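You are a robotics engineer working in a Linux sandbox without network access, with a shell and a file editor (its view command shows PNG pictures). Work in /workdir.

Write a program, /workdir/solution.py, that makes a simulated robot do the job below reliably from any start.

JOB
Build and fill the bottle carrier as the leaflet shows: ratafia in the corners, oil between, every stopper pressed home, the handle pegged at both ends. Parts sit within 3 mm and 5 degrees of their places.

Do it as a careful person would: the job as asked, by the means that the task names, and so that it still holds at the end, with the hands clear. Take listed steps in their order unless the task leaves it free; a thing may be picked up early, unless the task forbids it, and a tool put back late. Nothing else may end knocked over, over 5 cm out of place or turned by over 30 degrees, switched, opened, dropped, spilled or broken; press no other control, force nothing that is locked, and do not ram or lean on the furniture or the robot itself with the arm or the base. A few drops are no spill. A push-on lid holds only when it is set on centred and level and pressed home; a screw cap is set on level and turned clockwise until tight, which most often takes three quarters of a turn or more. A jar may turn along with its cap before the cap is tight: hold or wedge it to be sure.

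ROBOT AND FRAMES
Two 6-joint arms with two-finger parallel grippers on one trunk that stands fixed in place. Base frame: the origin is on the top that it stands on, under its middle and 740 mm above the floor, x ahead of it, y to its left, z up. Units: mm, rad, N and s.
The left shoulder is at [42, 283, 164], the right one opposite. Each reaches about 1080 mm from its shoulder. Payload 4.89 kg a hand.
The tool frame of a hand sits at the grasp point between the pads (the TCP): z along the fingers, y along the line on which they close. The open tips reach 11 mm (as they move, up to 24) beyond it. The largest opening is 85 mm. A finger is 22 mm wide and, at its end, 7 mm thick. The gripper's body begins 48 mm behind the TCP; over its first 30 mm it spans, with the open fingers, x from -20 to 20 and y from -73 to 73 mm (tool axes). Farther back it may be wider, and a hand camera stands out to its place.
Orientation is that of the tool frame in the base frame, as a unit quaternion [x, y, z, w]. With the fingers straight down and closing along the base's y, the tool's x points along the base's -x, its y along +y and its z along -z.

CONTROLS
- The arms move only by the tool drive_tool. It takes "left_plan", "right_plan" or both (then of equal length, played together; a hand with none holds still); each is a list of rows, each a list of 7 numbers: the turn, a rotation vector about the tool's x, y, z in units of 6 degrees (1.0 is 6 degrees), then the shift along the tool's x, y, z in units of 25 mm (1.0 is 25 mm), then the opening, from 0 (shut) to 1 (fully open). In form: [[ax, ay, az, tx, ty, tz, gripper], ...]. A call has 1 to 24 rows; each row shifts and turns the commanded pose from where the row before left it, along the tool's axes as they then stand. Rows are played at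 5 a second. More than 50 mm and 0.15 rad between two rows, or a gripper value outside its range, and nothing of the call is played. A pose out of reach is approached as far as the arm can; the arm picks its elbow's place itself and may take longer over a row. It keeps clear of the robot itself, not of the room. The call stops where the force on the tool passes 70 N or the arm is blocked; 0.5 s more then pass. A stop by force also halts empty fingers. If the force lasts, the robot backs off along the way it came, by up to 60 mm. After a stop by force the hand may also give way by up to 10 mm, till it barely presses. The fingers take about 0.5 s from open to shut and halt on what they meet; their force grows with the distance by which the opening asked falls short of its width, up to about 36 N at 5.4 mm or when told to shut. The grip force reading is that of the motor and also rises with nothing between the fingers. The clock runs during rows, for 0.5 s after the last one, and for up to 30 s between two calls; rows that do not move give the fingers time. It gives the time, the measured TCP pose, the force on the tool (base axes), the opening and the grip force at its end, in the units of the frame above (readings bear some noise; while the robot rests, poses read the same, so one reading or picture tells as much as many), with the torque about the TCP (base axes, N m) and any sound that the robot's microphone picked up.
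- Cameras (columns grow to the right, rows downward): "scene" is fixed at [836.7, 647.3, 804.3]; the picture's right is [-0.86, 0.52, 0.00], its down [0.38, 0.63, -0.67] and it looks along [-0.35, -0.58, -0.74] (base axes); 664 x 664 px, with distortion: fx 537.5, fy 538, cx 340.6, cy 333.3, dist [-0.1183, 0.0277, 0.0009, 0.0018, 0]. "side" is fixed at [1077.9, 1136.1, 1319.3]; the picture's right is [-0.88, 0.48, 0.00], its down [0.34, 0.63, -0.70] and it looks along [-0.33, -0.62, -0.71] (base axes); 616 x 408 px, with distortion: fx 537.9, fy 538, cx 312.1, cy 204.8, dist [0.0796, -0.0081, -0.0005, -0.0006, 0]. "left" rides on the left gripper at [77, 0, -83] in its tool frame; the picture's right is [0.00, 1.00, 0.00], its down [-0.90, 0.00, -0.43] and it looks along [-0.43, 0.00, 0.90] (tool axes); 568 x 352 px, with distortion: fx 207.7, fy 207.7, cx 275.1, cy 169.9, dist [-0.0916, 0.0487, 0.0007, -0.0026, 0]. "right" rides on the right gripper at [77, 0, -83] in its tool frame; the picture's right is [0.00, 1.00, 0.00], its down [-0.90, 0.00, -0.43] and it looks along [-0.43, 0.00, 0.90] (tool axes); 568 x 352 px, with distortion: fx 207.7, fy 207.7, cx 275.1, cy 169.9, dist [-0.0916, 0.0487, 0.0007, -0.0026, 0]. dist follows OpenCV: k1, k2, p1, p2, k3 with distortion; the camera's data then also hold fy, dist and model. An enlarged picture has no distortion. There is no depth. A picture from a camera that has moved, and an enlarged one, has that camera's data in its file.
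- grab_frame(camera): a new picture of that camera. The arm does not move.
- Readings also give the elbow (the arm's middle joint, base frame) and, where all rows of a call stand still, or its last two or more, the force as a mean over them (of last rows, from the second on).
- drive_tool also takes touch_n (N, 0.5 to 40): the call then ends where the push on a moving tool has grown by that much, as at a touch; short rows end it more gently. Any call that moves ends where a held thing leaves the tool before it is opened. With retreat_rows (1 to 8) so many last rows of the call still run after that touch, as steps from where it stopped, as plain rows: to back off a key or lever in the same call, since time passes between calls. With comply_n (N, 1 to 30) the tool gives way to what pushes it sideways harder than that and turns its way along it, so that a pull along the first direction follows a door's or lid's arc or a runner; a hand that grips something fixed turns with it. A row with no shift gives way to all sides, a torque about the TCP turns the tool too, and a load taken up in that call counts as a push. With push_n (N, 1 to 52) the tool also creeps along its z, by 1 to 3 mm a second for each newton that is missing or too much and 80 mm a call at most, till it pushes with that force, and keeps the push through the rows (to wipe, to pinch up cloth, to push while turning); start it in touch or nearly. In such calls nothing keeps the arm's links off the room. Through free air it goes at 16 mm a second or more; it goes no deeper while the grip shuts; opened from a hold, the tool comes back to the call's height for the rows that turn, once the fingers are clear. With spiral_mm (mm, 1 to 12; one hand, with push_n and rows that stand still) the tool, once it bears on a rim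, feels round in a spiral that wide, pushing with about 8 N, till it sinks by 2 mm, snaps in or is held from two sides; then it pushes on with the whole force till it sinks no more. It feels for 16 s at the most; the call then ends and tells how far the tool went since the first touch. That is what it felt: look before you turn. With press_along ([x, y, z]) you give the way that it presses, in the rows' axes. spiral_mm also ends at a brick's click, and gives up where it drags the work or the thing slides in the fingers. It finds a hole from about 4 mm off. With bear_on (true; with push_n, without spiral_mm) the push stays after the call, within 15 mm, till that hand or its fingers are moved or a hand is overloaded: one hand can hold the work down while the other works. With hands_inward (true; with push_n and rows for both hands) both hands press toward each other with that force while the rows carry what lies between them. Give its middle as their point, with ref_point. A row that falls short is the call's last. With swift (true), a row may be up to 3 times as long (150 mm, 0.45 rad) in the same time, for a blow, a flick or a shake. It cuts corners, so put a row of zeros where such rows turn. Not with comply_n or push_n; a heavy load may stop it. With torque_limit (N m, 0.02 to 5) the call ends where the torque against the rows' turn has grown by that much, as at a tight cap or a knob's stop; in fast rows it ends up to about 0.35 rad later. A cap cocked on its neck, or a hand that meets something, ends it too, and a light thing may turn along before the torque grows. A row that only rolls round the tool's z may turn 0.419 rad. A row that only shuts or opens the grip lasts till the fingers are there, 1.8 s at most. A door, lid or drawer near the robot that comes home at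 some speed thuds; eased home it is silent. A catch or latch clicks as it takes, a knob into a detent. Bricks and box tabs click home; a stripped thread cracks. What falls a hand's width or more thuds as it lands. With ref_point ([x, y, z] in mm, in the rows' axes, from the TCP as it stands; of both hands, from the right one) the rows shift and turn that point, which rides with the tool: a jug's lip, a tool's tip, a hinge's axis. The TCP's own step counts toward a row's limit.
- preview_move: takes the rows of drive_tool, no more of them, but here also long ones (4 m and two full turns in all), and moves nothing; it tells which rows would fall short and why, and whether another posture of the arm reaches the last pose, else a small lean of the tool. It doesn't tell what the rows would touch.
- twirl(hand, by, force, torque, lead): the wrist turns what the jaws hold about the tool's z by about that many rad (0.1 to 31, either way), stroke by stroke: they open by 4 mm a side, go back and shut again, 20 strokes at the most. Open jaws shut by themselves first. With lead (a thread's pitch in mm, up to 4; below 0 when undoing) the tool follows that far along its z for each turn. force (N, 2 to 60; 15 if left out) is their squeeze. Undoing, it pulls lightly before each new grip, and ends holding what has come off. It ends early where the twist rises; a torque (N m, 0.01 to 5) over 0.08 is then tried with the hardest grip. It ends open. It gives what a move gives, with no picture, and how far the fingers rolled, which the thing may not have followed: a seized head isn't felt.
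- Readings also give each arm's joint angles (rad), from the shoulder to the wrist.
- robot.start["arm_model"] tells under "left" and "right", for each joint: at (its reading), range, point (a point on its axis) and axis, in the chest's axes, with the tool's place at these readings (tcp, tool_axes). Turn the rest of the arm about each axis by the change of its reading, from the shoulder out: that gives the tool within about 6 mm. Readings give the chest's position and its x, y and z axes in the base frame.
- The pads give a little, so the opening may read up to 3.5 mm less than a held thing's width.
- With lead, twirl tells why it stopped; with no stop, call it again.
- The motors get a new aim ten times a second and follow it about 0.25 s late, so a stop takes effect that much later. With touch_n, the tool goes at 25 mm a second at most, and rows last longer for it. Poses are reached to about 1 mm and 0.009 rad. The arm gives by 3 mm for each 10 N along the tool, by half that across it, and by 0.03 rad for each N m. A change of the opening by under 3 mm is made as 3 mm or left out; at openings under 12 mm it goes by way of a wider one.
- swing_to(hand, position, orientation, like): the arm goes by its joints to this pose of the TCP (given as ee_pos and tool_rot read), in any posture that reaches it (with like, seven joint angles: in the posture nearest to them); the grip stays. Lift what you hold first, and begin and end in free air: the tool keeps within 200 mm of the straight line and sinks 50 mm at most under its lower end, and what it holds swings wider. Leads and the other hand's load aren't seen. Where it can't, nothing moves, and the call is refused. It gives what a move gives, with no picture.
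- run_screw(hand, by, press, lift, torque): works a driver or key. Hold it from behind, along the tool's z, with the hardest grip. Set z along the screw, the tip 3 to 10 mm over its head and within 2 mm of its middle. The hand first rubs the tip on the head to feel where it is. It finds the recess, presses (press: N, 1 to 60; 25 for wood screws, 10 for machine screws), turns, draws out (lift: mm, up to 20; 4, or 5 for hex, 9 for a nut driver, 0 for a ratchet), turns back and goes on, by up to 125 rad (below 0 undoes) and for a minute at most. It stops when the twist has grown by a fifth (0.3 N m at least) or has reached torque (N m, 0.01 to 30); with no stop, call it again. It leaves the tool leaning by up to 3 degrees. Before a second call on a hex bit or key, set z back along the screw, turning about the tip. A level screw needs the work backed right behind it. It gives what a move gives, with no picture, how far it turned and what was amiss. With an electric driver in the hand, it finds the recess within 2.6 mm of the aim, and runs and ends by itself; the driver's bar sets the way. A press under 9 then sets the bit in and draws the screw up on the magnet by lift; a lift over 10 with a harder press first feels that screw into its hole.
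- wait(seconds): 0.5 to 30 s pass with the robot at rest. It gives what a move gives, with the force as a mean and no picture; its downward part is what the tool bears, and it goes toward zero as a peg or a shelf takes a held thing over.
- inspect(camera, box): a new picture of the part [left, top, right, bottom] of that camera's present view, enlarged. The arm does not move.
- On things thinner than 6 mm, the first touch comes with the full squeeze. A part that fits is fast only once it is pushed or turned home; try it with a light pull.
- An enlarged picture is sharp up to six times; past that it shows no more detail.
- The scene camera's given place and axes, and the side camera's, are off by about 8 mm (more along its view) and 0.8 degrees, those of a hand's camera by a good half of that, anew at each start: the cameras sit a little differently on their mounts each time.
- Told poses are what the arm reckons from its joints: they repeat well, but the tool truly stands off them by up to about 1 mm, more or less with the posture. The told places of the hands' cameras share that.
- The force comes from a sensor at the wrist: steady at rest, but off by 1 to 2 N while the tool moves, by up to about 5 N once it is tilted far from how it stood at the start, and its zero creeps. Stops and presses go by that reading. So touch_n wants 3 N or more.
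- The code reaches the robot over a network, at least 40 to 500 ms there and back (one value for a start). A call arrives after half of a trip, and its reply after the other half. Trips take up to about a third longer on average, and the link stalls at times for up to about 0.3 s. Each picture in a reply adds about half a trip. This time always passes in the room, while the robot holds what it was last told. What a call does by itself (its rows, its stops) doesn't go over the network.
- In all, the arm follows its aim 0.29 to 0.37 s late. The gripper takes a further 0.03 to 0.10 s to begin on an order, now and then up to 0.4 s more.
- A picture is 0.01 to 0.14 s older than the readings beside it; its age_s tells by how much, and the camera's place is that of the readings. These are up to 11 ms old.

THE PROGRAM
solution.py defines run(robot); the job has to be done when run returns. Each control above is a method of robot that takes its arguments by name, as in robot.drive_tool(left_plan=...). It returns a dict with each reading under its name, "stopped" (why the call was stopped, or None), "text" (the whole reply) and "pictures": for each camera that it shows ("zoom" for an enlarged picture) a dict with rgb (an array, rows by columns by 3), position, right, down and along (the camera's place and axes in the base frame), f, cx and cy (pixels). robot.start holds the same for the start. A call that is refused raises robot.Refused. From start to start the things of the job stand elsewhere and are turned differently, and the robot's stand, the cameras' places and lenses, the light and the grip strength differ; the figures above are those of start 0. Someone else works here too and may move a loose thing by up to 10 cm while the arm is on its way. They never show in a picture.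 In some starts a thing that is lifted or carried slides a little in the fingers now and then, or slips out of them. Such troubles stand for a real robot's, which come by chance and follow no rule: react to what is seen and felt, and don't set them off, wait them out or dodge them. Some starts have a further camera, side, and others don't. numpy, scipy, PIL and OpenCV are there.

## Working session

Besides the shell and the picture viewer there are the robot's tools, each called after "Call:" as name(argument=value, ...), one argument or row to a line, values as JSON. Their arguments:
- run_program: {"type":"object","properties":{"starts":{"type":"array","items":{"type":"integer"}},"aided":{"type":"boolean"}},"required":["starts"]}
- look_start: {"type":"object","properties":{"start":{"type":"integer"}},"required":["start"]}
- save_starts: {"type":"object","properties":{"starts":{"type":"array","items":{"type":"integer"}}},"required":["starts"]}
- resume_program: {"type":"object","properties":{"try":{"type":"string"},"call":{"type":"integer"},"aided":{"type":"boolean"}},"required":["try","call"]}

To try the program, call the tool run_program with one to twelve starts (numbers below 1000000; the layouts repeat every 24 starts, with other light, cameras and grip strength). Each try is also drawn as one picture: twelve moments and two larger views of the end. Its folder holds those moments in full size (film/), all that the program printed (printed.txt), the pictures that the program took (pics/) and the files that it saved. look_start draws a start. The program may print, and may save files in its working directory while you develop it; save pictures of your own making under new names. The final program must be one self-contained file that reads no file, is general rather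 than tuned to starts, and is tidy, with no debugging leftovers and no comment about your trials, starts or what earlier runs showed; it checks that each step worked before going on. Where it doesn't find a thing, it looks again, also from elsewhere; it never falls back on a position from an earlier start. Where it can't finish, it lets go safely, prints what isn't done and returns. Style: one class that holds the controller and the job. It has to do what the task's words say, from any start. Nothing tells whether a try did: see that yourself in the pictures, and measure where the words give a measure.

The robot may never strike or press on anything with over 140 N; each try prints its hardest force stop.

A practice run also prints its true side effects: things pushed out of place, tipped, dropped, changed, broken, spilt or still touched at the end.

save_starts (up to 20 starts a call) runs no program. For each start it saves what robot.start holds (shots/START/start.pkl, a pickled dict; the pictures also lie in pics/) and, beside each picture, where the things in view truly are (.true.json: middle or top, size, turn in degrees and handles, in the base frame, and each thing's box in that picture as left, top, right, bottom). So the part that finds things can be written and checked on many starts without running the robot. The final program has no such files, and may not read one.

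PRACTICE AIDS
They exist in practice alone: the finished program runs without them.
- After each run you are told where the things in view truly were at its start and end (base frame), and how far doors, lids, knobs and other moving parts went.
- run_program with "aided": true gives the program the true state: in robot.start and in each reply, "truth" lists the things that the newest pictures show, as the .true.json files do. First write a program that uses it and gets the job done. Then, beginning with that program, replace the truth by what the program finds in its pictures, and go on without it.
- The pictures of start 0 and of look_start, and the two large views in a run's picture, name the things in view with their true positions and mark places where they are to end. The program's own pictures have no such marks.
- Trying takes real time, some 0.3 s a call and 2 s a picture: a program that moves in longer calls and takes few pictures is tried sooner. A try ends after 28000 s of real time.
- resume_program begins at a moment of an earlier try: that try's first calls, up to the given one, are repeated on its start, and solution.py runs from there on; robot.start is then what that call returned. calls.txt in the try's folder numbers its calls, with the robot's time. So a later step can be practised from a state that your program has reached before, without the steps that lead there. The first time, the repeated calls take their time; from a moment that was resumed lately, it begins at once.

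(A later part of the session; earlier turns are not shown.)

Call:
run_program(
  starts=[120,135,60,43,44,45,46,47],
)

```text
start 120: the program ran to its end; ended at 1775 s after 723 calls; force stops 0; side effects: none; picture: runs/039_start120/film.png
truly, at the start (base frame, mm): wooden bottle carrier middle [457.0, 30.0, 29.0], turned 80.0 degrees; long divider middle [364.0, -179.0, 37.0], turned 71.0 degrees; short divider middle [448.0, -209.0, 37.0], turned 71.0 degrees; short divider middle [406.0, -194.0, 37.0], turned 71.0 degrees; small ratafia bottle middle [586.0, -118.0, 63.0], turned 41.0 degrees; small oil bottle middle [594.0, -231.0, 63.0], turned 72.0 degrees; small ratafia bottle middle [538.0, -306.0, 63.0], turned 177.0 degrees; small ratafia bottle middle [525.0, 221.0, 63.0], turned 115.0 degrees; small oil bottle middle [497.0, 336.0, 63.0], turned -22.0 degrees; small ratafia bottle middle [600.0, 235.0, 63.0], turned 90.0 degrees; carrier handle middle [412.0, 441.0, 100.0], turned -178.0 degrees; handle peg middle [640.0, 25.0, 9.0], turned -91.0 degrees; handle peg middle [565.0, 114.0, 9.0], turned 103.0 degrees; cork stopper middle [418.0, 221.0, 21.0], turned 94.0 degrees; cork stopper middle [415.0, 269.0, 21.0], turned 94.0 degrees; cork stopper middle [412.0, 317.0, 21.0], turned 94.0 degrees
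truly, at the end (base frame, mm): wooden bottle carrier middle [438.0, 12.0, 29.0], turned 119.0 degrees; long divider middle [437.0, 12.0, 31.0], turned 119.0 degrees; short divider middle [424.0, 35.0, 31.0], turned 29.0 degrees; short divider middle [450.0, -11.0, 31.0], turned 29.0 degrees; small ratafia bottle middle [435.0, 72.0, 69.0], turned 40.0 degrees; small oil bottle middle [415.0, -1.0, 69.0], turned 102.0 degrees; small ratafia bottle middle [389.0, 45.0, 69.0], turned -151.0 degrees; small ratafia bottle middle [487.0, -20.0, 69.0], turned 36.0 degrees; small oil bottle middle [460.0, 24.0, 69.0], turned 67.0 degrees; small ratafia bottle middle [438.0, -48.0, 69.0], turned 151.0 degrees; carrier handle middle [438.0, 11.0, 100.0], turned -61.0 degrees; handle peg middle [486.0, -76.0, 35.0], turned -61.0 degrees; handle peg middle [389.0, 99.0, 35.0], turned 119.0 degrees; cork stopper middle [460.0, 24.0, 132.0], turned 123.0 degrees; cork stopper middle [435.0, 72.0, 132.0], turned -27.0 degrees; cork stopper middle [487.0, -20.0, 132.0], turned -58.0 degrees
Trouble: the bottle does not go in
Trouble: the bottle does not go in
The carrier is built and filled.

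start 135: the program ran to its end; ended at 1345 s after 576 calls; force stops 0; side effects: none; picture: runs/039_start135/film.png
truly, at the start (base frame, mm): wooden bottle carrier middle [190.0, 0.0, 29.0], turned -90.0 degrees; long divider middle [331.0, 218.0, 37.0], turned -72.0 degrees; short divider middle [245.0, 191.0, 37.0], turned -72.0 degrees; short divider middle [288.0, 205.0, 37.0], turned -72.0 degrees; small ratafia bottle middle [62.0, 181.0, 63.0], turned -112.0 degrees; small oil bottle middle [141.0, 147.0, 63.0], turned -22.0 degrees; small ratafia bottle middle [167.0, 336.0, 63.0], turned -52.0 degrees; small ratafia bottle middle [168.0, -140.0, 63.0], turned -97.0 degrees; small oil bottle middle [142.0, -238.0, 63.0], turned -36.0 degrees; small ratafia bottle middle [21.0, -182.0, 63.0], turned -86.0 degrees; carrier handle middle [277.0, -398.0, 100.0], turned -16.0 degrees; handle peg middle [71.0, 58.0, 9.0], turned -55.0 degrees; handle peg middle [91.0, -111.0, 9.0], turned -119.0 degrees; cork stopper middle [315.0, -149.0, 21.0], turned -112.0 degrees; cork stopper middle [297.0, -194.0, 21.0], turned -112.0 degrees; cork stopper middle [279.0, -238.0, 21.0], turned -112.0 degrees
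truly, at the end (base frame, mm): wooden bottle carrier middle [208.0, -1.0, 29.0], turned -91.0 degrees; long divider middle [208.0, -1.0, 31.0], turned -91.0 degrees; short divider middle [208.0, -28.0, 31.0], turned -1.0 degrees; short divider middle [208.0, 25.0, 31.0], turned -1.0 degrees; small ratafia bottle middle [236.0, 51.0, 69.0], turned -143.0 degrees; small oil bottle middle [235.0, -2.0, 69.0], turned 6.0 degrees; small ratafia bottle middle [233.0, -54.0, 69.0], turned 9.0 degrees; small ratafia bottle middle [182.0, 53.0, 69.0], turned -69.0 degrees; small oil bottle middle [181.0, 0.0, 69.0], turned 53.0 degrees; small ratafia bottle middle [181.0, -54.0, 69.0], turned -87.0 degrees; carrier handle middle [208.0, -2.0, 100.0], turned 89.0 degrees; handle peg middle [206.0, -103.0, 35.0], turned -91.0 degrees; handle peg middle [211.0, 99.0, 35.0], turned 88.0 degrees; cork stopper middle [233.0, -54.0, 132.0], turned -111.0 degrees; cork stopper middle [236.0, 51.0, 132.0], turned -83.0 degrees; cork stopper middle [235.0, -2.0, 132.0], turned -114.0 degrees
Trouble: the fingers did not close on the peg
The carrier is built and filled.

start 60: the program ran to its end; ended at 1104 s after 501 calls; force stops 0; side effects: none; picture: runs/039_start60/film.png
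truly, at the start (base frame, mm): wooden bottle carrier middle [449.0, 38.0, 29.0], turned 109.0 degrees; long divider middle [364.0, -172.0, 37.0], turned 94.0 degrees; short divider middle [454.0, -165.0, 37.0], turned 94.0 degrees; short divider middle [409.0, -168.0, 37.0], turned 94.0 degrees; small ratafia bottle middle [606.0, -112.0, 63.0], turned 98.0 degrees; small oil bottle middle [510.0, -186.0, 63.0], turned 90.0 degrees; small ratafia bottle middle [460.0, -279.0, 63.0], turned 124.0 degrees; small ratafia bottle middle [478.0, 212.0, 63.0], turned 75.0 degrees; small oil bottle middle [510.0, 345.0, 63.0], turned 76.0 degrees; small ratafia bottle middle [649.0, 232.0, 63.0], turned -127.0 degrees; carrier handle middle [419.0, 441.0, 100.0], turned -168.0 degrees; handle peg middle [662.0, 8.0, 9.0], turned -121.0 degrees; handle peg middle [613.0, 72.0, 9.0], turned -139.0 degrees; cork stopper middle [380.0, 198.0, 21.0], turned 89.0 degrees; cork stopper middle [380.0, 246.0, 21.0], turned 89.0 degrees; cork stopper middle [381.0, 294.0, 21.0], turned 89.0 degrees
truly, at the end (base frame, mm): wooden bottle carrier middle [449.0, 37.0, 29.0], turned 108.0 degrees; long divider middle [449.0, 37.0, 31.0], turned 108.0 degrees; short divider middle [458.0, 12.0, 31.0], turned 18.0 degrees; short divider middle [441.0, 62.0, 31.0], turned 18.0 degrees; small ratafia bottle middle [491.0, -4.0, 69.0], turned 87.0 degrees; small oil bottle middle [474.0, 45.0, 69.0], turned 138.0 degrees; small ratafia bottle middle [458.0, 96.0, 69.0], turned 143.0 degrees; small ratafia bottle middle [441.0, -22.0, 69.0], turned 33.0 degrees; small oil bottle middle [425.0, 29.0, 69.0], turned 33.0 degrees; small ratafia bottle middle [407.0, 79.0, 69.0], turned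 -169.0 degrees; carrier handle middle [449.0, 37.0, 100.0], turned 108.0 degrees; handle peg middle [417.0, 132.0, 35.0], turned 108.0 degrees; handle peg middle [480.0, -58.0, 35.0], turned -72.0 degrees; cork stopper middle [441.0, -22.0, 132.0], turned 48.0 degrees; cork stopper middle [458.0, 96.0, 132.0], turned 108.0 degrees; cork stopper middle [425.0, 29.0, 132.0], turned 18.0 degrees
The carrier is built and filled.

start 43: the program ran to its end; ended at 1181 s after 535 calls; force stops 0; side effects: none; picture: runs/039_start43/film.png
truly, at the start (base frame, mm): wooden bottle carrier middle [431.0, -102.0, 29.0], turned 64.0 degrees; long divider middle [403.0, -327.0, 37.0], turned 97.0 degrees; short divider middle [493.0, -316.0, 37.0], turned 97.0 degrees; short divider middle [448.0, -321.0, 37.0], turned 97.0 degrees; small ratafia bottle middle [577.0, -272.0, 63.0], turned 30.0 degrees; small oil bottle middle [622.0, -358.0, 63.0], turned -3.0 degrees; small ratafia bottle middle [549.0, -448.0, 63.0], turned 72.0 degrees; small ratafia bottle middle [504.0, 66.0, 63.0], turned 108.0 degrees; small oil bottle middle [485.0, 188.0, 63.0], turned -7.0 degrees; small ratafia bottle middle [581.0, 91.0, 63.0], turned 111.0 degrees; carrier handle middle [496.0, 319.0, 100.0], turned 163.0 degrees; handle peg middle [561.0, -128.0, 9.0], turned 79.0 degrees; handle peg middle [661.0, -132.0, 9.0], turned 87.0 degrees; cork stopper middle [394.0, 84.0, 21.0], turned 83.0 degrees; cork stopper middle [400.0, 132.0, 21.0], turned 83.0 degrees; cork stopper middle [405.0, 179.0, 21.0], turned 83.0 degrees
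truly, at the end (base frame, mm): wooden bottle carrier middle [451.0, -61.0, 29.0], turned 75.0 degrees; long divider middle [451.0, -61.0, 31.0], turned -105.0 degrees; short divider middle [443.0, -87.0, 31.0], turned 165.0 degrees; short divider middle [458.0, -36.0, 31.0], turned 165.0 degrees; small ratafia bottle middle [411.0, -105.0, 69.0], turned 76.0 degrees; small oil bottle middle [477.0, -67.0, 69.0], turned -109.0 degrees; small ratafia bottle middle [462.0, -119.0, 69.0], turned -64.0 degrees; small ratafia bottle middle [489.0, -18.0, 69.0], turned 34.0 degrees; small oil bottle middle [425.0, -55.0, 69.0], turned -51.0 degrees; small ratafia bottle middle [439.0, -3.0, 69.0], turned 66.0 degrees; carrier handle middle [451.0, -61.0, 100.0], turned 75.0 degrees; handle peg middle [424.0, -158.0, 35.0], turned -106.0 degrees; handle peg middle [477.0, 35.0, 35.0], turned 75.0 degrees; cork stopper middle [489.0, -18.0, 132.0], turned 38.0 degrees; cork stopper middle [439.0, -3.0, 132.0], turned -21.0 degrees; cork stopper middle [425.0, -55.0, 132.0], turned -22.0 degrees
The carrier is built and filled.

start 44: the program ran to its end; ended at 1269 s after 545 calls; force stops 0; side effects: none; picture: runs/039_start44/film.png
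truly, at the start (base frame, mm): wooden bottle carrier middle [432.0, -19.0, 29.0], turned 71.0 degrees; long divider middle [380.0, -231.0, 37.0], turned 97.0 degrees; short divider middle [470.0, -220.0, 37.0], turned 97.0 degrees; short divider middle [425.0, -226.0, 37.0], turned 97.0 degrees; small ratafia bottle middle [577.0, -134.0, 63.0], turned 72.0 degrees; small oil bottle middle [605.0, -227.0, 63.0], turned 63.0 degrees; small ratafia bottle middle [443.0, -342.0, 63.0], turned 112.0 degrees; small ratafia bottle middle [491.0, 147.0, 63.0], turned 41.0 degrees; small oil bottle middle [486.0, 224.0, 63.0], turned 11.0 degrees; small ratafia bottle middle [573.0, 199.0, 63.0], turned 135.0 degrees; carrier handle middle [506.0, 377.0, 100.0], turned 160.0 degrees; handle peg middle [547.0, -44.0, 9.0], turned 84.0 degrees; handle peg middle [639.0, 23.0, 9.0], turned 78.0 degrees; cork stopper middle [420.0, 144.0, 21.0], turned 92.0 degrees; cork stopper middle [418.0, 192.0, 21.0], turned 92.0 degrees; cork stopper middle [416.0, 240.0, 21.0], turned 92.0 degrees
truly, at the end (base frame, mm): wooden bottle carrier middle [409.0, -37.0, 29.0], turned 80.0 degrees; long divider middle [409.0, -37.0, 31.0], turned 80.0 degrees; short divider middle [405.0, -63.0, 31.0], turned -10.0 degrees; short divider middle [414.0, -11.0, 31.0], turned 170.0 degrees; small ratafia bottle middle [375.0, -85.0, 69.0], turned 92.0 degrees; small oil bottle middle [384.0, -33.0, 69.0], turned 83.0 degrees; small ratafia bottle middle [393.0, 19.0, 69.0], turned 162.0 degrees; small ratafia bottle middle [444.0, 10.0, 69.0], turned 61.0 degrees; small oil bottle middle [435.0, -42.0, 69.0], turned -29.0 degrees; small ratafia bottle middle [426.0, -94.0, 69.0], turned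 96.0 degrees; carrier handle middle [409.0, -37.0, 100.0], turned -100.0 degrees; handle peg middle [426.0, 62.0, 35.0], turned 81.0 degrees; handle peg middle [393.0, -136.0, 35.0], turned -100.0 degrees; cork stopper middle [375.0, -85.0, 132.0], turned 53.0 degrees; cork stopper middle [393.0, 19.0, 132.0], turned 23.0 degrees; cork stopper middle [384.0, -33.0, 132.0], turned 83.0 degrees
Trouble: the fingers met something on the way to the carrier
The carrier is built and filled.

start 45: the program ran to its end; ended at 1365 s after 534 calls; force stops 0; side effects: none; picture: runs/039_start45/film.png
truly, at the start (base frame, mm): wooden bottle carrier middle [470.0, -47.0, 29.0], turned 85.0 degrees; long divider middle [262.0, -260.0, 37.0], turned 100.0 degrees; short divider middle [350.0, -244.0, 37.0], turned 100.0 degrees; short divider middle [306.0, -252.0, 37.0], turned 100.0 degrees; small ratafia bottle middle [522.0, -207.0, 63.0], turned 60.0 degrees; small oil bottle middle [632.0, -212.0, 63.0], turned 12.0 degrees; small ratafia bottle middle [467.0, -433.0, 63.0], turned 64.0 degrees; small ratafia bottle middle [488.0, 120.0, 63.0], turned 80.0 degrees; small oil bottle middle [488.0, 188.0, 63.0], turned 107.0 degrees; small ratafia bottle middle [644.0, 171.0, 63.0], turned 110.0 degrees; carrier handle middle [464.0, 325.0, 100.0], turned -166.0 degrees; handle peg middle [618.0, -123.0, 9.0], turned 139.0 degrees; handle peg middle [619.0, -38.0, 9.0], turned 97.0 degrees; cork stopper middle [414.0, 109.0, 21.0], turned 89.0 degrees; cork stopper middle [415.0, 157.0, 21.0], turned 89.0 degrees; cork stopper middle [416.0, 205.0, 21.0], turned 89.0 degrees
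truly, at the end (base frame, mm): wooden bottle carrier middle [467.0, -46.0, 29.0], turned 85.0 degrees; long divider middle [467.0, -46.0, 31.0], turned -95.0 degrees; short divider middle [464.0, -72.0, 31.0], turned 175.0 degrees; short divider middle [469.0, -19.0, 31.0], turned 175.0 degrees; small ratafia bottle middle [445.0, 9.0, 69.0], turned 115.0 degrees; small oil bottle middle [440.0, -44.0, 69.0], turned 37.0 degrees; small ratafia bottle middle [436.0, -96.0, 69.0], turned 149.0 degrees; small ratafia bottle middle [498.0, 5.0, 69.0], turned 105.0 degrees; small oil bottle middle [494.0, -49.0, 69.0], turned 73.0 degrees; small ratafia bottle middle [489.0, -101.0, 69.0], turned 161.0 degrees; carrier handle middle [466.0, -46.0, 100.0], turned 85.0 degrees; handle peg middle [458.0, -145.0, 35.0], turned -96.0 degrees; handle peg middle [475.0, 53.0, 35.0], turned 86.0 degrees; cork stopper middle [436.0, -96.0, 132.0], turned 54.0 degrees; cork stopper middle [494.0, -49.0, 132.0], turned 84.0 degrees; cork stopper middle [440.0, -44.0, 132.0], turned 84.0 degrees
Trouble: the bottle slipped out of the fingers
The carrier is built and filled.

start 46: the program ran to its end; ended at 1184 s after 525 calls; force stops 0; side effects: none; picture: runs/039_start46/film.png
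truly, at the start (base frame, mm): wooden bottle carrier middle [429.0, -46.0, 29.0], turned 91.0 degrees; long divider middle [296.0, -244.0, 37.0], turned 82.0 degrees; short divider middle [385.0, -256.0, 37.0], turned 82.0 degrees; short divider middle [341.0, -250.0, 37.0], turned 82.0 degrees; small ratafia bottle middle [515.0, -192.0, 63.0], turned 75.0 degrees; small oil bottle middle [613.0, -299.0, 63.0], turned 57.0 degrees; small ratafia bottle middle [548.0, -433.0, 63.0], turned 24.0 degrees; small ratafia bottle middle [491.0, 100.0, 63.0], turned 95.0 degrees; small oil bottle middle [506.0, 218.0, 63.0], turned 108.0 degrees; small ratafia bottle middle [568.0, 124.0, 63.0], turned 138.0 degrees; carrier handle middle [519.0, 355.0, 100.0], turned -166.0 degrees; handle peg middle [603.0, -139.0, 9.0], turned -177.0 degrees; handle peg middle [524.0, -85.0, 9.0], turned 63.0 degrees; cork stopper middle [414.0, 114.0, 21.0], turned 85.0 degrees; cork stopper middle [418.0, 162.0, 21.0], turned 85.0 degrees; cork stopper middle [423.0, 210.0, 21.0], turned 85.0 degrees
truly, at the end (base frame, mm): wooden bottle carrier middle [430.0, -46.0, 29.0], turned 92.0 degrees; long divider middle [430.0, -45.0, 31.0], turned 91.0 degrees; short divider middle [429.0, -19.0, 31.0], turned -178.0 degrees; short divider middle [431.0, -72.0, 31.0], turned -179.0 degrees; small ratafia bottle middle [403.0, 7.0, 69.0], turned 135.0 degrees; small oil bottle middle [404.0, -46.0, 69.0], turned 89.0 degrees; small ratafia bottle middle [405.0, -99.0, 69.0], turned 115.0 degrees; small ratafia bottle middle [458.0, -98.0, 69.0], turned 121.0 degrees; small oil bottle middle [457.0, -45.0, 69.0], turned 80.0 degrees; small ratafia bottle middle [455.0, 8.0, 69.0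], turned 170.0 degrees; carrier handle middle [430.0, -45.0, 100.0], turned 92.0 degrees; handle peg middle [427.0, 54.0, 35.0], turned 92.0 degrees; handle peg middle [432.0, -145.0, 35.0], turned -89.0 degrees; cork stopper middle [455.0, 8.0, 132.0], turned 86.0 degrees; cork stopper middle [403.0, 7.0, 132.0], turned -4.0 degrees; cork stopper middle [404.0, -46.0, 132.0], turned -4.0 degrees
The carrier is built and filled.

start 47: the program ran to its end; ended at 1361 s after 522 calls; force stops 0; side effects: none; picture: runs/039_start47/film.png
truly, at the start (base frame, mm): wooden bottle carrier middle [453.0, -32.0, 29.0], turned 91.0 degrees; long divider middle [325.0, -281.0, 37.0], turned 85.0 degrees; short divider middle [414.0, -289.0, 37.0], turned 85.0 degrees; short divider middle [370.0, -285.0, 37.0], turned 85.0 degrees; small ratafia bottle middle [539.0, -196.0, 63.0], turned 98.0 degrees; small oil bottle middle [578.0, -292.0, 63.0], turned 83.0 degrees; small ratafia bottle middle [600.0, -400.0, 63.0], turned 65.0 degrees; small ratafia bottle middle [481.0, 116.0, 63.0], turned 94.0 degrees; small oil bottle middle [525.0, 205.0, 63.0], turned 120.0 degrees; small ratafia bottle middle [558.0, 101.0, 63.0], turned 85.0 degrees; carrier handle middle [524.0, 353.0, 100.0], turned 152.0 degrees; handle peg middle [574.0, -65.0, 9.0], turned 26.0 degrees; handle peg middle [652.0, -91.0, 9.0], turned 62.0 degrees; cork stopper middle [393.0, 112.0, 21.0], turned 79.0 degrees; cork stopper middle [402.0, 159.0, 21.0], turned 79.0 degrees; cork stopper middle [411.0, 206.0, 21.0], turned 79.0 degrees
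truly, at the end (base frame, mm): wooden bottle carrier middle [455.0, -33.0, 29.0], turned 91.0 degrees; long divider middle [455.0, -33.0, 31.0], turned 91.0 degrees; short divider middle [455.0, -6.0, 31.0], turned 1.0 degrees; short divider middle [455.0, -59.0, 31.0], turned 1.0 degrees; small ratafia bottle middle [427.0, 20.0, 69.0], turned 160.0 degrees; small oil bottle middle [429.0, -34.0, 69.0], turned 114.0 degrees; small ratafia bottle middle [480.0, 20.0, 69.0], turned 67.0 degrees; small ratafia bottle middle [483.0, -86.0, 69.0], turned 125.0 degrees; small oil bottle middle [481.0, -32.0, 69.0], turned 91.0 degrees; small ratafia bottle middle [429.0, -87.0, 69.0], turned 56.0 degrees; carrier handle middle [455.0, -33.0, 100.0], turned 91.0 degrees; handle peg middle [452.0, 68.0, 35.0], turned 91.0 degrees; handle peg middle [457.0, -133.0, 35.0], turned -88.0 degrees; cork stopper middle [480.0, 20.0, 132.0], turned 80.0 degrees; cork stopper middle [427.0, 20.0, 132.0], turned -10.0 degrees; cork stopper middle [429.0, -34.0, 132.0], turned 110.0 degrees
The carrier is built and filled.
```

```bash
cd /workdir; cat /tmp/a3.py | head -30; python3 /tmp/a3.py 039; grep -n "PRINT" runs/039_*/log.txt
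```

```text
exec(open('/workdir/dev/lib.py').read())
for run in sorted(glob.glob('/workdir/runs/%s_*'%sys.argv[1])):
    D=dev(run.split('/')[-1]); c=None; out=[]
    for f in D['fits']:
        if f['kind']=='carrier' and not np.any(f['pivot']): c=f['pose']
        if f['kind']=='other' and f['span'][0]==5:
            p=apply(inv(c),f['pose'][:3,3]); cell=np.array([round(p[0]/53)*53,26.5*np.sign(p[1])]); g=apply(inv(c),f['guess'][:3,3])
            out.append('(%+.0f,%+.0f): %+.1f %+.1f [%+.1f %+.1f]'%(*np.sign(cell),*(p[:2]-cell),*(g[:2]-cell)))
    print(run[-7:],' '.join(out))
tart120 (+0,+1): -0.3 -0.7 [-0.3 -0.5] (+0,-1): +0.4 +0.8 [+0.3 +0.9] (+1,+1): -1.0 -1.3 [-0.7 -0.7] (+1,+1): -0.2 -0.5 [+0.2 -0.2] (+1,-1): +0.4 -0.2 [+0.3 -0.2] (-1,+1): +0.0 -0.2 [-0.5 -0.3] (-1,-1): +0.6 -0.5 [+0.5 -0.8] (+0,+1): -0.1 -0.7 [-0.3 -0.7] (+0,-1): +0.6 +1.0 [+0.4 +0.8] (+1,+1): -0.2 +0.1 [-0.2 -0.5] (+1,-1): +0.7 +0.3 [+0.4 -0.2] (-1,+1): +0.2 +2.8 [+0.0 -0.2] (-1,-1): +1.2 -0.1 [+0.6 -0.5]
tart135 (+0,+1): +1.0 +0.2 [+0.7 +0.4] (+0,-1): -0.1 -0.7 [-0.1 -0.4] (+1,+1): +0.6 +0.8 [+0.4 +0.7] (+1,-1): -0.6 +0.2 [-0.2 -0.0] (-1,+1): +0.5 -0.4 [+0.4 -0.0] (-1,-1): +0.6 +0.9 [+0.4 +0.9] (+0,+1): +0.9 +0.0 [+1.0 +0.2] (+0,-1): +0.3 -0.3 [-0.1 -0.7] (+1,+1): +0.1 +0.6 [+0.6 +0.8] (+1,-1): -0.2 +0.2 [-0.6 +0.2] (-1,+1): +0.2 -0.1 [+0.5 -0.4] (-1,-1): +0.2 +0.9 [+0.6 +0.9]
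start43 (+0,+1): -0.2 -0.2 [-0.4 +0.2] (+0,-1): +1.3 +0.1 [+0.8 -0.0] (+1,+1): -0.3 +0.2 [-0.2 +0.2] (+1,-1): -0.7 +1.1 [-0.2 +0.5] (-1,+1): +0.8 +0.1 [+0.6 +0.1] (-1,-1): -1.6 -1.2 [-0.2 -0.3] (-1,-1): +0.4 +0.2 [+0.4 +0.1] (+0,+1): -0.1 -0.6 [-0.2 -0.2] (+0,-1): +1.6 -0.8 [+1.3 +0.1] (+1,+1): +0.0 +0.1 [-0.3 +0.2] (+1,-1): -0.4 +0.5 [-0.7 +1.1] (-1,+1): +0.6 -0.4 [+0.8 +0.1] (-1,-1): +0.4 +0.1 [+0.4 +0.2]
start44 (+0,+1): +0.1 -0.6 [-0.2 +0.4] (+0,-1): -0.1 +0.2 [-0.2 +0.4] (+1,+1): +0.2 -0.3 [-0.2 -0.4] (+1,-1): -0.3 +0.2 [-0.6 +0.1] (-1,+1): +0.1 -0.2 [+0.2 -0.2] (-1,-1): +0.5 +0.0 [+0.4 -0.0] (+0,+1): +0.6 -0.7 [+0.1 -0.6] (+0,-1): +0.6 +0.0 [-0.1 +0.2] (+1,+1): +0.5 -0.5 [+0.2 -0.3] (+1,-1): +0.3 +0.3 [-0.3 +0.2] (-1,+1): +0.4 -0.8 [+0.1 -0.2] (-1,-1): +0.9 +0.3 [+0.5 +0.0]
start45 (+0,+1): -0.2 +0.3 [-0.3 +0.4] (+0,-1): -0.6 -0.8 [-0.5 -0.2] (+1,+1): +0.5 +0.2 [-0.3 +0.5] (+1,-1): +0.5 +0.4 [+0.3 +0.0] (-1,+1): +0.6 +0.2 [+0.1 -0.1] (-1,-1): +0.8 -0.0 [+0.1 -0.4] (+0,+1): -0.9 -0.5 [-0.2 +0.3] (+0,-1): -0.7 -1.6 [-0.6 -0.8] (+1,+1): -0.5 -0.9 [+0.5 +0.2] (+1,-1): +0.4 -0.7 [+0.5 +0.4] (-1,+1): -0.3 -0.9 [+0.6 +0.2] (-1,-1): +0.2 -1.6 [+0.8 -0.0]
start46 (+0,+1): +0.4 -0.5 [-0.1 -0.4] (+0,-1): -0.0 -0.4 [-0.3 +0.4] (+1,+1): +0.3 -1.0 [+0.0 -0.8] (+1,-1): -0.2 -0.0 [-0.5 +0.3] (-1,+1): +0.4 -0.3 [-0.2 +0.1] (-1,-1): +0.2 +0.2 [-0.1 +0.3] (+0,+1): +0.4 -0.0 [+0.4 -0.5] (+0,-1): -0.2 -0.2 [-0.0 -0.4] (+1,+1): +0.1 -0.4 [+0.3 -1.0] (+1,-1): -0.1 +0.3 [-0.2 -0.0] (-1,+1): +0.1 -0.4 [+0.4 -0.3] (-1,-1): -0.1 +0.4 [+0.2 +0.2]
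start47 (+0,+1): -0.2 -0.4 [-0.1 -0.4] (+0,-1): -0.1 -0.4 [-0.1 +0.1] (+1,+1): +0.4 +0.1 [-0.1 -0.0] (+1,-1): -0.6 +0.4 [-0.4 +0.6] (-1,+1): -0.3 -0.2 [+0.1 +0.2] (-1,-1): -0.5 -0.3 [-0.5 -0.3] (+0,+1): -0.4 -0.7 [-0.2 -0.4] (+0,-1): +0.1 -0.2 [-0.1 -0.4] (+1,+1): +0.3 -0.4 [+0.4 +0.1] (+1,-1): -0.5 +0.1 [-0.6 +0.4] (-1,+1): -0.2 -0.1 [-0.3 -0.2] (-1,-1): -0.5 -0.3 [-0.5 -0.3]
start60 (+0,+1): -0.2 -0.9 [-0.0 -0.5] (+0,-1): +0.2 +0.1 [-0.4 +0.2] (+1,+1): +0.4 +0.1 [+0.1 -0.1] (+1,-1): +0.8 -0.2 [+0.0 -0.1] (-1,+1): -0.3 -0.2 [-0.0 -0.1] (-1,-1): +0.8 -0.4 [+0.6 -0.1] (+0,+1): +0.2 -1.0 [-0.2 -0.9] (+0,-1): +0.1 +0.1 [+0.2 +0.1] (+1,+1): +0.8 -0.3 [+0.4 +0.1] (+1,-1): +0.9 -0.3 [+0.8 -0.2] (-1,+1): -0.0 -0.3 [-0.3 -0.2] (-1,-1): +0.9 -0.4 [+0.8 -0.4]
runs/039_start120/log.txt:270: 777.8 #338 PRINT Trouble: the bottle does not go in
runs/039_start120/log.txt:331: 981.7 #437 PRINT Trouble: the bottle does not go in
runs/039_start120/log.txt:588:1774.8 #723 PRINT The carrier is built and filled.
runs/039_start135/log.txt:398:1094.5 #475 PRINT Trouble: the fingers did not close on the peg
runs/039_start135/log.txt:477:1344.7 #576 PRINT The carrier is built and filled.
runs/039_start43/log.txt:434:1180.7 #535 PRINT The carrier is built and filled.
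runs/039_start44/log.txt:21:  95.6 #38 PRINT Trouble: the fingers met something on the way to the carrier
runs/039_start44/log.txt:447:1268.9 #545 PRINT The carrier is built and filled.
runs/039_start45/log.txt:118: 394.3 #146 PRINT Trouble: the bottle slipped out of the fingers
runs/039_start45/log.txt:437:1365.4 #534 PRINT The carrier is built and filled.
runs/039_start46/log.txt:425:1184.2 #525 PRINT The carrier is built and filled.
runs/039_start47/log.txt:425:1360.6 #522 PRINT The carrier is built and filled.
runs/039_start60/log.txt:412:1103.9 #501 PRINT The carrier is built and filled.
```

```bash
cd /workdir && sed -n 205,372p runs/039_start120/log.txt | cut -c1-210
```

```text
 586.7 #239   drive right {'touch_n': 6} w None -> 24.8 (439.4 -47.6 130.1|-90.7 t0.4) F [0.2 0.1 -1.7] stopped in row 14 (right hand): TO 
 586.7 #239   slide_in True short 0.48
 588.4 #240   drive right {} w 38 -> 38.1 (439.5 -47.6 130.2|-90.7 t0.4) F [0.1 0.0 0.7]  
 591.1 #242   fit59 carrier [66] sh 0.74 n 286 d [-0.2 -0.0 0.0] [0.0 0.0 -0.0] (436.7 10.5 0.0|119.3 t0.0)
 591.1 #243   fit60 other [67] sh 0.90 n 86 d [-0.4 0.4 0.0] [0.0 0.0 0.0] (439.7 -48.6 6.0|0.0 t0.0)
 591.1 #243 CHECK
 591.1 #243 PICK right bottle (525.6 221.8 0.0|0.0 t0.0) heading 90 tilt 22 cpu 91
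 597.6 #244   drive right {} w 42 -> 41.9 (439.2 -47.7 200.1|-90.6 t0.6) F [0.9 -0.2 0.1]  
 602.4 #246   fit61 bottle [68] sh 0.69 n 140 d [-1.1 -1.1 0.0] [0.0 0.0 0.0] (524.5 220.7 0.0|0.0 t0.0)
 605.0 #247   settle  [0.12 0.53 0.31] [-0.28 -0.08 -0.19]
 607.3 #248   drive right {'touch_n': 6} w None -> 41.9 (525.2 219.6 123.9|-90.1 t22.0) F [0.4 -0.3 0.5]  
 607.3 #248   settle  [0.04 0.73 0.12] [-0.19 0.02 -0.13]
 609.0 #249   drive right {} w 0 -> 24.8 (525.1 219.7 124.4|-90.0 t22.0) F [-0.3 0.2 1.0]  
 611.2 #250 CHECK
 619.9 #253   fit62 carrier [69] sh 0.94 n 185 d [-0.1 -0.6 0.0] [0.0 0.0 -0.0] (437.3 10.7 0.0|119.3 t0.0)
 619.9 #254   fit63 bottle [70] sh 0.53 n 94 d [0.1 -0.1 -1.5] [-0.3 -0.4 -0.0] (487.0 -22.6 147.4|29.5 t0.5)
 619.9 #254   fit64 bottle [70] sh 0.67 n 118 d [2.2 -0.2 -1.0] [0.6 -3.4 0.0] (493.2 -17.2 148.0|29.4 t3.7)
 627.0 #256   drive right {'touch_n': 6} w None -> 24.8 (484.0 -23.8 194.4|-150.7 t18.6) F [0.8 -0.1 -2.6]  
 630.8 #258   settle  [-0.79 -0.02 -0.42] [0.04 0.15 0.03]
 633.3 #259   drive right {'touch_n': 4} w None -> 24.8 (484.0 -23.6 179.4|-150.7 t18.6) F [1.0 -0.6 -2.6] stopped in row 6 (right hand): TOU 
 634.6 #260   drive right {'touch_n': 6} w None -> 24.8 (484.3 -24.1 179.4|-150.7 t18.6) F [1.2 -0.3 -1.7] stopped in row 3 (right hand): TOU 
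 638.6 #262   settle  [-0.61 0.04 0.26] [0.04 0.15 0.03]
 641.2 #263   drive right {'touch_n': 4} w None -> 24.8 (483.3 -23.0 179.4|-150.7 t18.6) F [0.5 -0.6 -2.0] stopped in row 6 (right hand): TOU 
 642.5 #264   drive right {'touch_n': 6} w None -> 24.3 (483.8 -22.7 179.3|-150.7 t18.6) F [0.8 -0.7 -2.0] stopped in row 3 (right hand): TOU 
 653.3 #270   settle [0.2 0.3 -0.1][-0.7 0.1 0.2][-0.6 0.1 0.6] [-0.43 0.25 -0.02] [0.04 0.15 0.03]
 655.4 #271   drive right {'touch_n': 4} w None -> 24.3 (484.6 -24.6 179.3|-150.7 t18.6) F [0.9 -0.5 0.5]  
 656.8 #272   drive right {'touch_n': 6} w None -> 24.3 (484.6 -24.6 179.3|-150.7 t18.6) F [0.5 -0.3 -0.1] stopped in row 2 (right hand): TOU 
 662.7 #275   settle  [0.49 0.39 -0.11] [0.18 -0.40 0.01]
 664.8 #276   drive right {'touch_n': 4} w None -> 24.3 (484.3 -23.9 179.3|-150.7 t18.0) F [1.0 -0.6 -0.5]  
 666.1 #277   drive right {'touch_n': 6} w None -> 24.3 (484.6 -23.8 179.3|-150.7 t18.0) F [0.9 -0.3 -1.7] stopped in row 3 (right hand): TOU 
 668.3 #278   slide_in False short 58.24
 670.6 #280   fit65 carrier [71] sh 0.83 n 220 d [0.2 0.1 0.0] [0.0 0.0 -0.1] (437.1 10.8 0.0|119.1 t0.0)
 670.6 #281   fit66 bottle [72] sh 0.64 n 111 d [-0.3 -0.1 -0.0] [0.1 0.6 -0.0] (484.8 -24.0 148.7|29.2 t0.8)
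 670.6 #281   fit67 bottle [72] sh 0.64 n 110 d [1.6 -0.1 -0.9] [-0.2 0.4 -0.0] (487.1 -23.6 147.8|29.2 t0.8)
 677.7 #283   drive right {'touch_n': 6} w None -> 24.3 (484.2 -22.9 195.6|-150.9 t19.3) F [0.7 -0.2 -2.0]  
 679.8 #284   settle  [0.07 -0.10 0.60] [-0.10 0.09 -0.19]
 681.9 #285   drive right {'touch_n': 4} w None -> 24.3 (485.1 -22.2 179.3|-150.9 t19.3) F [1.1 -0.1 -1.5]  
 683.2 #286   drive right {'touch_n': 6} w None -> 24.3 (485.4 -22.1 179.2|-150.9 t19.3) F [1.2 -0.1 -1.1] stopped in row 2 (right hand): TOU 
 690.6 #290   settle [0.0 -0.2 -0.5] [-0.22 0.04 0.17] [-0.10 0.09 -0.19]
 692.7 #291   drive right {'touch_n': 4} w None -> 24.3 (482.7 -21.7 179.2|-150.9 t19.3) F [0.9 -0.1 0.2]  
 694.1 #292   drive right {'touch_n': 6} w None -> 24.3 (482.8 -21.7 179.3|-150.9 t19.1) F [0.6 -0.5 -1.9] stopped in row 3 (right hand): TOU 
 703.1 #297   settle [-0.2 -0.6 -0.0][0.2 0.6 0.1] [-0.28 -0.32 0.30] [-0.10 0.09 -0.19]
 705.5 #298   drive right {'touch_n': 4} w None -> 24.3 (484.7 -24.4 179.7|-151.0 t19.2) F [0.8 0.3 -2.1] stopped in row 6 (right hand): TOU 
 706.9 #299   drive right {'touch_n': 6} w None -> 24.3 (484.9 -23.9 179.6|-150.9 t19.3) F [0.7 0.0 -2.6] stopped in row 3 (right hand): TOU 
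 715.9 #304   settle [0.3 0.0 0.2][-0.7 -0.4 -0.2] [-0.12 -0.37 0.46] [-0.21 0.07 -0.17]
 718.0 #305   drive right {'touch_n': 4} w None -> 24.3 (482.8 -24.5 179.5|-150.9 t19.3) F [1.1 -0.1 -0.1]  
 719.4 #306   drive right {'touch_n': 6} w None -> 24.3 (482.9 -24.4 179.5|-150.9 t19.1) F [1.2 0.1 -0.8] stopped in row 3 (right hand): TOU 
 721.5 #307   slide_in False short 58.29
 723.8 #309   fit68 carrier [73] sh 0.85 n 229 d [-0.3 0.2 0.0] [0.0 0.0 0.1] (437.1 10.4 0.0|119.2 t0.0)
 723.8 #310   fit69 bottle [74] sh 0.63 n 110 d [0.3 -0.0 -0.7] [-0.4 -0.6 -0.0] (488.5 -23.4 148.2|29.3 t0.9)
 723.8 #310   fit70 bottle [74] sh 0.62 n 109 d [0.6 -0.0 -0.8] [-0.5 -0.5 -0.0] (488.6 -23.4 148.1|29.3 t0.8)
 730.9 #312   drive right {'touch_n': 6} w None -> 24.3 (483.8 -24.4 196.6|-150.7 t18.6) F [1.3 -0.6 -2.2]  
 736.4 #315   settle [-0.4 0.3 0.3] [-0.06 0.69 0.31] [0.24 0.03 0.07]
 738.5 #316   drive right {'touch_n': 4} w None -> 24.3 (482.7 -21.8 179.4|-150.8 t18.6) F [1.0 -0.4 -2.0]  
 739.9 #317   drive right {'touch_n': 6} w None -> 24.3 (483.2 -21.6 179.3|-150.8 t18.6) F [0.7 -0.9 -2.0] stopped in row 3 (right hand): TOU 
 748.9 #322   settle [0.1 0.4 0.5][1.1 -0.1 -1.0] [0.58 0.14 -0.43] [0.13 -0.36 0.20]
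 751.0 #323   drive right {'touch_n': 4} w None -> 24.3 (485.4 -25.2 179.7|-150.6 t18.3) F [0.9 0.6 -0.2]  
 752.4 #324   drive right {'touch_n': 6} w None -> 24.3 (485.4 -25.4 179.4|-150.8 t18.2) F [0.5 1.4 -1.4] stopped in row 3 (right hand): TOU 
 763.1 #330   settle [0.1 0.3 -0.3][-0.1 -0.8 -0.1][-0.3 0.2 0.3] [0.59 0.35 0.20] [-0.09 -0.28 -0.24]
 765.2 #331   drive right {'touch_n': 4} w None -> 24.3 (482.2 -25.3 179.6|-151.1 t18.3) F [1.8 -0.1 -0.9]  
 766.6 #332   drive right {'touch_n': 6} w None -> 24.3 (482.5 -25.2 179.6|-151.2 t18.5) F [1.7 0.1 -1.4] stopped in row 3 (right hand): TOU 
 772.3 #335   settle  [0.44 0.90 0.14] [0.38 -0.05 0.05]
 774.4 #336   drive right {'touch_n': 4} w None -> 24.3 (487.1 -23.2 179.3|-150.7 t18.5) F [1.4 0.0 -1.4]  
 775.8 #337   drive right {'touch_n': 6} w None -> 24.3 (487.3 -23.0 179.3|-150.8 t18.5) F [0.8 0.0 -1.6] stopped in row 2 (right hand): TOU 
 777.8 #338   slide_in False short 58.28
 777.8 #338 PRINT Trouble: the bottle does not go in
 777.8 #338 CHECK
 790.4 #341   drive left {} w 85.0 -> 85.1 (429.6 264.5 429.6|-60.0 t0.1) F [0.7 -1.3 -1.1]  
 795.6 #343   drive left {} w 85.0 -> 85.1 (429.7 264.3 429.4|180.0 t0.2) F [1.0 -0.6 -1.0]  
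 801.0 #345   drive left {} w 85.0 -> 85.1 (430.0 264.8 429.6|60.1 t0.4) F [0.5 -1.9 -1.5]  
 804.8 #347   drive left {} w 85.0 -> 85.1 (440.2 129.5 429.4|0.9 t0.2) F [0.5 -1.0 -1.4]  
 810.0 #349   drive left {} w 85.0 -> 85.1 (439.8 129.9 429.9|119.9 t0.2) F [0.4 -1.3 -0.9]  
 815.1 #351   drive left {} w 85.0 -> 85.1 (439.9 129.9 429.2|-119.7 t0.3) F [0.4 -1.3 -1.1]  
 818.9 #353 STOCK True leafle(277.5 88.9 0.0|6.9 t0.0) carrie(438.5 11.4 0.0|119.0 t0.0) handle(412.7 441.5 12.0|1.7 t0.0) cork(418.8 221.7 6.0|0.0 t0.0) cork(370.9 219.2 6.0|0.0 t0.0) cork(412.6 318.1 6.0|0.0 
 818.9 #353 CHECK
 829.4 #355   fit71 carrier [81] sh 0.82 n 217 d [-0.1 1.6 0.0] [0.0 0.0 0.3] (437.2 10.5 0.0|119.3 t0.0)
 829.4 #356   fit72 bottle [82] sh 0.63 n 110 d [0.6 -0.1 0.2] [-0.3 0.0 -0.0] (488.8 -23.5 148.6|28.7 t0.4)
 829.4 #356   fit73 bottle [82] sh 0.64 n 112 d [1.1 -0.1 -0.0] [-0.3 0.2 0.0] (488.9 -23.5 148.4|28.7 t0.5)
 836.6 #358   drive right {'touch_n': 6} w None -> 24.3 (484.0 -24.5 195.3|-150.7 t18.5) F [1.2 -0.6 -2.3]  
 843.7 #362   settle [-0.8 0.4 0.1][-0.7 -0.4 0.5] [0.07 0.43 0.28] [0.14 0.09 -0.20]
 845.8 #363   drive right {'touch_n': 4} w None -> 24.3 (484.2 -23.9 179.4|-151.0 t18.6) F [1.5 0.1 -0.7]  
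 847.1 #364   drive right {'touch_n': 6} w None -> 24.3 (484.5 -23.7 179.4|-151.0 t18.6) F [1.2 -0.3 -0.8] stopped in row 2 (right hand): TOU 
 852.8 #367   settle  [-0.36 0.40 -0.31] [0.14 0.09 -0.20]
 854.9 #368   drive right {'touch_n': 4} w None -> 24.3 (483.2 -23.2 179.3|-151.0 t18.6) F [1.2 -0.3 -0.1]  
 856.3 #369   drive right {'touch_n': 6} w None -> 24.3 (483.5 -23.1 179.3|-151.0 t18.6) F [1.1 -0.1 -0.9] stopped in row 2 (right hand): TOU 
 860.3 #371   settle  [-0.01 0.33 0.20] [0.14 0.09 -0.20]
 862.4 #372   drive right {'touch_n': 4} w None -> 24.3 (484.2 -25.0 179.6|-151.0 t18.6) F [1.8 0.3 -1.3]  
 863.8 #373   drive right {'touch_n': 6} w None -> 24.3 (484.6 -24.7 179.6|-151.0 t18.6) F [1.4 -0.2 -1.2] stopped in row 3 (right hand): TOU 
 871.2 #377   settle [-0.1 0.0 -0.3] [0.25 0.08 0.32] [-0.03 -0.21 -0.20]
 873.4 #378   drive right {'touch_n': 4} w None -> 24.3 (483.3 -23.8 179.5|-151.0 t18.4) F [1.1 -0.9 -1.7]  
 874.7 #379   drive right {'touch_n': 6} w None -> 24.3 (483.8 -23.7 179.5|-151.1 t18.3) F [1.1 -0.6 -1.9] stopped in row 2 (right hand): TOU 
 876.9 #380   slide_in False short 58.18
 879.2 #382   fit74 carrier [83] sh 0.84 n 224 d [0.0 0.1 0.0] [0.0 0.0 -0.2] (437.1 10.5 0.0|119.2 t0.0)
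 879.2 #383   fit75 bottle [84] sh 0.65 n 115 d [-0.1 -0.1 -0.4] [-0.3 -0.4 -0.0] (486.4 -22.7 148.7|28.8 t0.3)
 879.2 #383   fit76 bottle [84] sh 0.66 n 116 d [-0.3 -0.1 -0.3] [-0.3 -0.6 -0.0] (486.4 -22.7 148.9|28.8 t0.4)
 886.3 #385   drive right {'touch_n': 6} w None -> 24.3 (483.9 -22.8 196.1|-151.0 t18.4) F [1.4 -0.6 -2.2]  
 893.5 #389   settle [0.1 -0.5 0.2][0.2 -0.4 0.2] [-0.88 -0.62 0.00] [-0.22 0.21 0.03]
 895.6 #390   drive right {'touch_n': 4} w None -> 24.3 (483.7 -22.9 179.5|-151.0 t18.3) F [1.5 -0.1 -0.5]  
 897.0 #391   drive right {'touch_n': 6} w None -> 24.3 (484.1 -22.8 179.5|-151.0 t18.3) F [1.3 -0.3 -2.0] stopped in row 3 (right hand): TOU 
 907.8 #397   settle [0.4 -0.2 -0.5][0.2 0.4 -0.5][-0.3 -0.0 0.3] [0.26 -0.07 0.25] [0.14 0.08 -0.14]
 909.9 #398   drive right {'touch_n': 4} w None -> 24.3 (482.6 -22.9 179.4|-151.2 t18.1) F [1.2 -0.1 -2.4]  
 911.2 #399   drive right {'touch_n': 6} w None -> 24.3 (482.9 -22.7 179.3|-151.2 t18.1) F [1.0 -0.7 -1.7] stopped in row 2 (right hand): TOU 
 915.2 #401   settle  [0.04 0.15 0.53] [0.06 -0.05 -0.13]
 917.3 #402   drive right {'touch_n': 4} w None -> 24.3 (485.7 -24.5 179.2|-151.2 t18.1) F [1.1 0.3 -2.2]  
 918.7 #403   drive right {'touch_n': 6} w None -> 24.3 (486.1 -24.2 179.1|-151.2 t18.1) F [1.6 0.0 -1.9] stopped in row 3 (right hand): TOU 
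 926.2 #407   settle [-0.2 0.2 -0.2] [-0.10 0.58 0.27] [0.36 0.14 -0.17]
 928.3 #408   drive right {'touch_n': 4} w None -> 24.3 (482.6 -25.7 179.5|-151.2 t18.1) F [2.4 0.5 -0.9]  
 929.6 #409   drive right {'touch_n': 6} w None -> 24.3 (482.9 -25.5 179.4|-151.2 t18.0) F [1.9 -0.1 -1.8] stopped in row 3 (right hand): TOU 
 931.8 #410   slide_in False short 58.71
 934.1 #412   fit77 carrier [85] sh 0.84 n 221 d [0.1 -0.1 0.0] [0.0 0.0 0.1] (437.2 10.7 0.0|119.2 t0.0)
 934.1 #413   fit78 bottle [86] sh 0.59 n 103 d [0.2 0.1 0.0] [0.2 -0.0 0.0] (486.0 -22.1 148.5|28.9 t0.0)
 934.1 #413   fit79 bottle [86] sh 0.57 n 101 d [-0.1 0.1 0.2] [0.1 -0.6 0.0] (486.7 -21.8 148.7|28.9 t0.6)
 941.3 #415   drive right {'touch_n': 6} w None -> 24.3 (484.3 -23.4 197.0|-150.7 t18.2) F [0.9 -0.2 -2.7]  
 943.4 #416   settle  [0.22 0.19 -0.15] [0.06 0.06 -0.21]
 945.5 #417   drive right {'touch_n': 4} w None -> 24.3 (482.5 -21.6 179.4|-151.2 t18.4) F [1.7 0.6 -0.6]  
 946.8 #418   drive right {'touch_n': 6} w None -> 24.3 (482.2 -21.4 179.3|-151.1 t18.2) F [1.4 -0.3 -1.8] stopped in row 3 (right hand): TOU 
 952.5 #421   settle  [-0.09 -0.19 -0.15] [-0.05 0.03 -0.19]
 954.6 #422   drive right {'touch_n': 4} w None -> 24.3 (485.0 -26.4 179.9|-151.0 t18.3) F [1.6 0.4 -1.0]  
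 956.0 #423   drive right {'touch_n': 6} w None -> 24.3 (485.1 -26.0 179.5|-151.0 t18.2) F [1.6 -0.3 -2.4] stopped in row 3 (right hand): TOU 
 965.0 #428   settle [-0.2 0.0 0.0][-0.1 0.6 -0.4] [-0.35 0.33 -0.17] [0.04 0.17 -0.20]
 967.2 #429   drive right {'touch_n': 4} w None -> 24.3 (480.5 -25.0 179.9|-151.0 t18.4) F [2.6 -0.7 -0.5]  
 968.6 #430   drive right {'touch_n': 6} w None -> 24.3 (480.8 -24.7 179.9|-151.1 t18.2) F [1.8 -0.1 -1.6] stopped in row 3 (right hand): TOU 
 976.0 #434   settle [0.5 0.6 -0.1] [0.40 0.15 0.11] [0.11 -0.05 -0.10]
 978.2 #435   drive right {'touch_n': 4} w None -> 24.3 (486.1 -22.8 179.3|-151.0 t18.1) F [1.3 -0.1 -2.5]  
 979.6 #436   drive right {'touch_n': 6} w None -> 24.3 (486.4 -22.7 179.2|-151.0 t18.1) F [1.2 -0.5 -2.3] stopped in row 3 (right hand): TOU 
 981.7 #437   slide_in False short 58.92
 981.7 #437 PRINT Trouble: the bottle does not go in
 981.7 #437 CHECK
 985.5 #438 SETDOWN right (524.5 220.7 0.0|0.0 t0.0)
 991.6 #439   settle  [-0.14 -0.08 -0.77] [-0.01 -0.16 -0.08]
 995.3 #440   drive right {'touch_n': 4} w None -> 24.0 (523.7 218.2 125.9|-90.3 t17.9) F [1.0 0.3 -1.3] stopped in row 14 (right hand): TO 
 997.0 #441   drive right {} w 42 -> 42.4 (523.7 218.3 125.9|-89.8 t18.0) F [0.5 0.1 0.8]  
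1001.6 #444   fit80 bottle [87] sh 0.73 n 148 d [0.4 -8.7 0.0] [0.0 0.0 0.0] (524.3 212.0 0.0|-0.1 t0.0)
1001.6 #444 CHECK
1013.8 #447   drive left {} w 85.0 -> 85.1 (429.6 264.8 429.2|-60.0 t0.3) F [0.8 -1.5 -0.3]  
1019.0 #449   drive left {} w 85.0 -> 85.1 (429.6 264.7 428.9|-179.8 t0.2) F [0.6 -1.2 -0.8]  
1024.3 #451   drive left {} w 85.0 -> 85.1 (429.6 264.6 429.1|59.9 t0.1) F [0.4 -0.7 -0.8]  
1028.1 #453   drive left {} w 85.0 -> 85.1 (439.5 130.0 429.0|0.9 t0.2) F [0.3 -0.8 -0.8]  
1033.5 #455   drive left {} w 85.0 -> 85.1 (439.6 130.1 429.4|120.2 t0.3) F [0.7 -1.2 -0.3]  
1038.7 #457   drive left {} w 85.0 -> 85.1 (439.8 129.5 429.7|-120.3 t0.1) F [1.0 -1.0 -0.9]  
1047.3 #460   drive right {} w 85.0 -> 85.1 (428.7 -264.4 429.7|59.8 t0.1) F [0.9 -0.1 1.0]  
1052.7 #462   drive right {} w 85.0 -> 85.1 (428.7 -264.2 429.5|179.8 t0.2) F [1.1 -0.1 0.6]  
1057.9 #464   drive right {} w 85.0 -> 85.1 (428.8 -264.1 429.7|-59.8 t0.0) F [1.2 -0.1 0.6]  
1061.7 #466   drive right {} w 85.0 -> 85.1 (438.8 -129.9 429.6|-1.1 t0.1) F [1.6 -0.2 0.2]  
1066.9 #468   drive right {} w 85.0 -> 85.1 (438.9 -130.1 429.2|-119.7 t0.2) F [1.2 -0.2 0.7]  
1072.2 #470   drive right {} w 85.0 -> 85.1 (439.1 -130.0 429.6|120.0 t0.3) F [1.5 0.0 0.9]  
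1076.0 #472 STOCK True leafle(277.6 89.0 0.0|6.9 t0.0) carrie(438.0 11.3 0.0|119.0 t0.0) handle(412.6 441.5 12.0|1.7 t0.0) cork(418.7 221.9 6.0|0.0 t0.0) cork(412.6 318.1 6.0|0.0 t0.0) cork(415.6 270.1 6.0|0.0 
1076.0 #472 CHECK
1076.0 #472 PICK left bottle (525.0 212.9 0.0|0.0 t0.0) heading 30 tilt 22 cpu 121
1090.4 #473   drive left {} w 42 -> 42.4 (409.6 255.9 509.6|-179.8 t0.3) F [1.3 -1.4 -1.1]  
1095.6 #475   fit81 bottle [100] sh 0.84 n 174 d [0.9 0.2 0.0] [0.0 0.0 0.0] (525.9 213.1 0.0|0.0 t0.0)
1099.9 #477   settle  [0.25 -0.26 -0.71] [-0.06 -0.06 -0.13]
1102.2 #478   drive left {'touch_n': 6} w None -> 42.4 (525.4 213.1 124.3|-150.1 t21.9) F [0.6 -0.2 -0.9]  
1102.2 #478   settle  [0.87 -0.25 0.22] [-0.06 -0.06 -0.13]
1103.9 #479   drive left {} w 0 -> 24.8 (525.3 213.0 124.5|-150.1 t21.9) F [0.8 -1.0 0.2]  
1106.2 #480 CHECK
1115.5 #483   fit82 carrier [101] sh 0.82 n 155 d [-0.8 -0.5 0.0] [0.0 0.0 0.0] (438.8 10.8 0.0|119.0 t0.0)
1115.5 #484   fit83 bottle [102] sh 0.79 n 142 d [0.3 0.2 -0.3] [0.1 0.6 -0.0] (487.2 -22.0 148.0|-60.9 t0.6)
1115.5 #484   fit84 bottle [102] sh 0.62 n 111 d [1.1 0.2 -0.5] [0.2 -3.2 0.0] (491.4 -28.9 147.6|-60.9 t3.2)
1122.6 #486   drive left {'touch_n': 6} w None -> 24.3 (487.1 -22.0 194.9|118.7 t22.6) F [0.4 -1.7 -3.2]  
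1124.6 #487   settle  [0.20 0.25 0.67] [0.01 0.14 -0.20]
1126.8 #488   drive left {'touch_n': 4} w None -> 24.3 (487.1 -21.6 178.1|118.7 t22.6) F [0.9 -1.3 -3.4]  
1130.6 #489   drive left {'touch_n': 6} w None -> 24.3 (487.3 -21.0 131.1|118.8 t22.7) F [0.2 -1.7 -3.9] stopped in row 14 (left hand): TOU 
1130.6 #489   slide_in True short 0.60
1132.3 #490   drive left {} w 38 -> 38.1 (487.3 -21.0 131.1|118.8 t22.7) F [0.0 -1.7 -1.6]  
1135.0 #492   fit85 carrier [103] sh 0.93 n 142 d [0.1 0.3 0.0] [0.0 0.0 0.1] (438.5 10.8 0.0|119.1 t0.0)
1135.0 #493   fit86 other [104] sh 0.91 n 87 d [-0.3 -0.0 0.0] [0.0 0.0 0.0] (487.6 -21.9 6.0|0.0 t0.0)
1135.0 #493 CHECK
```

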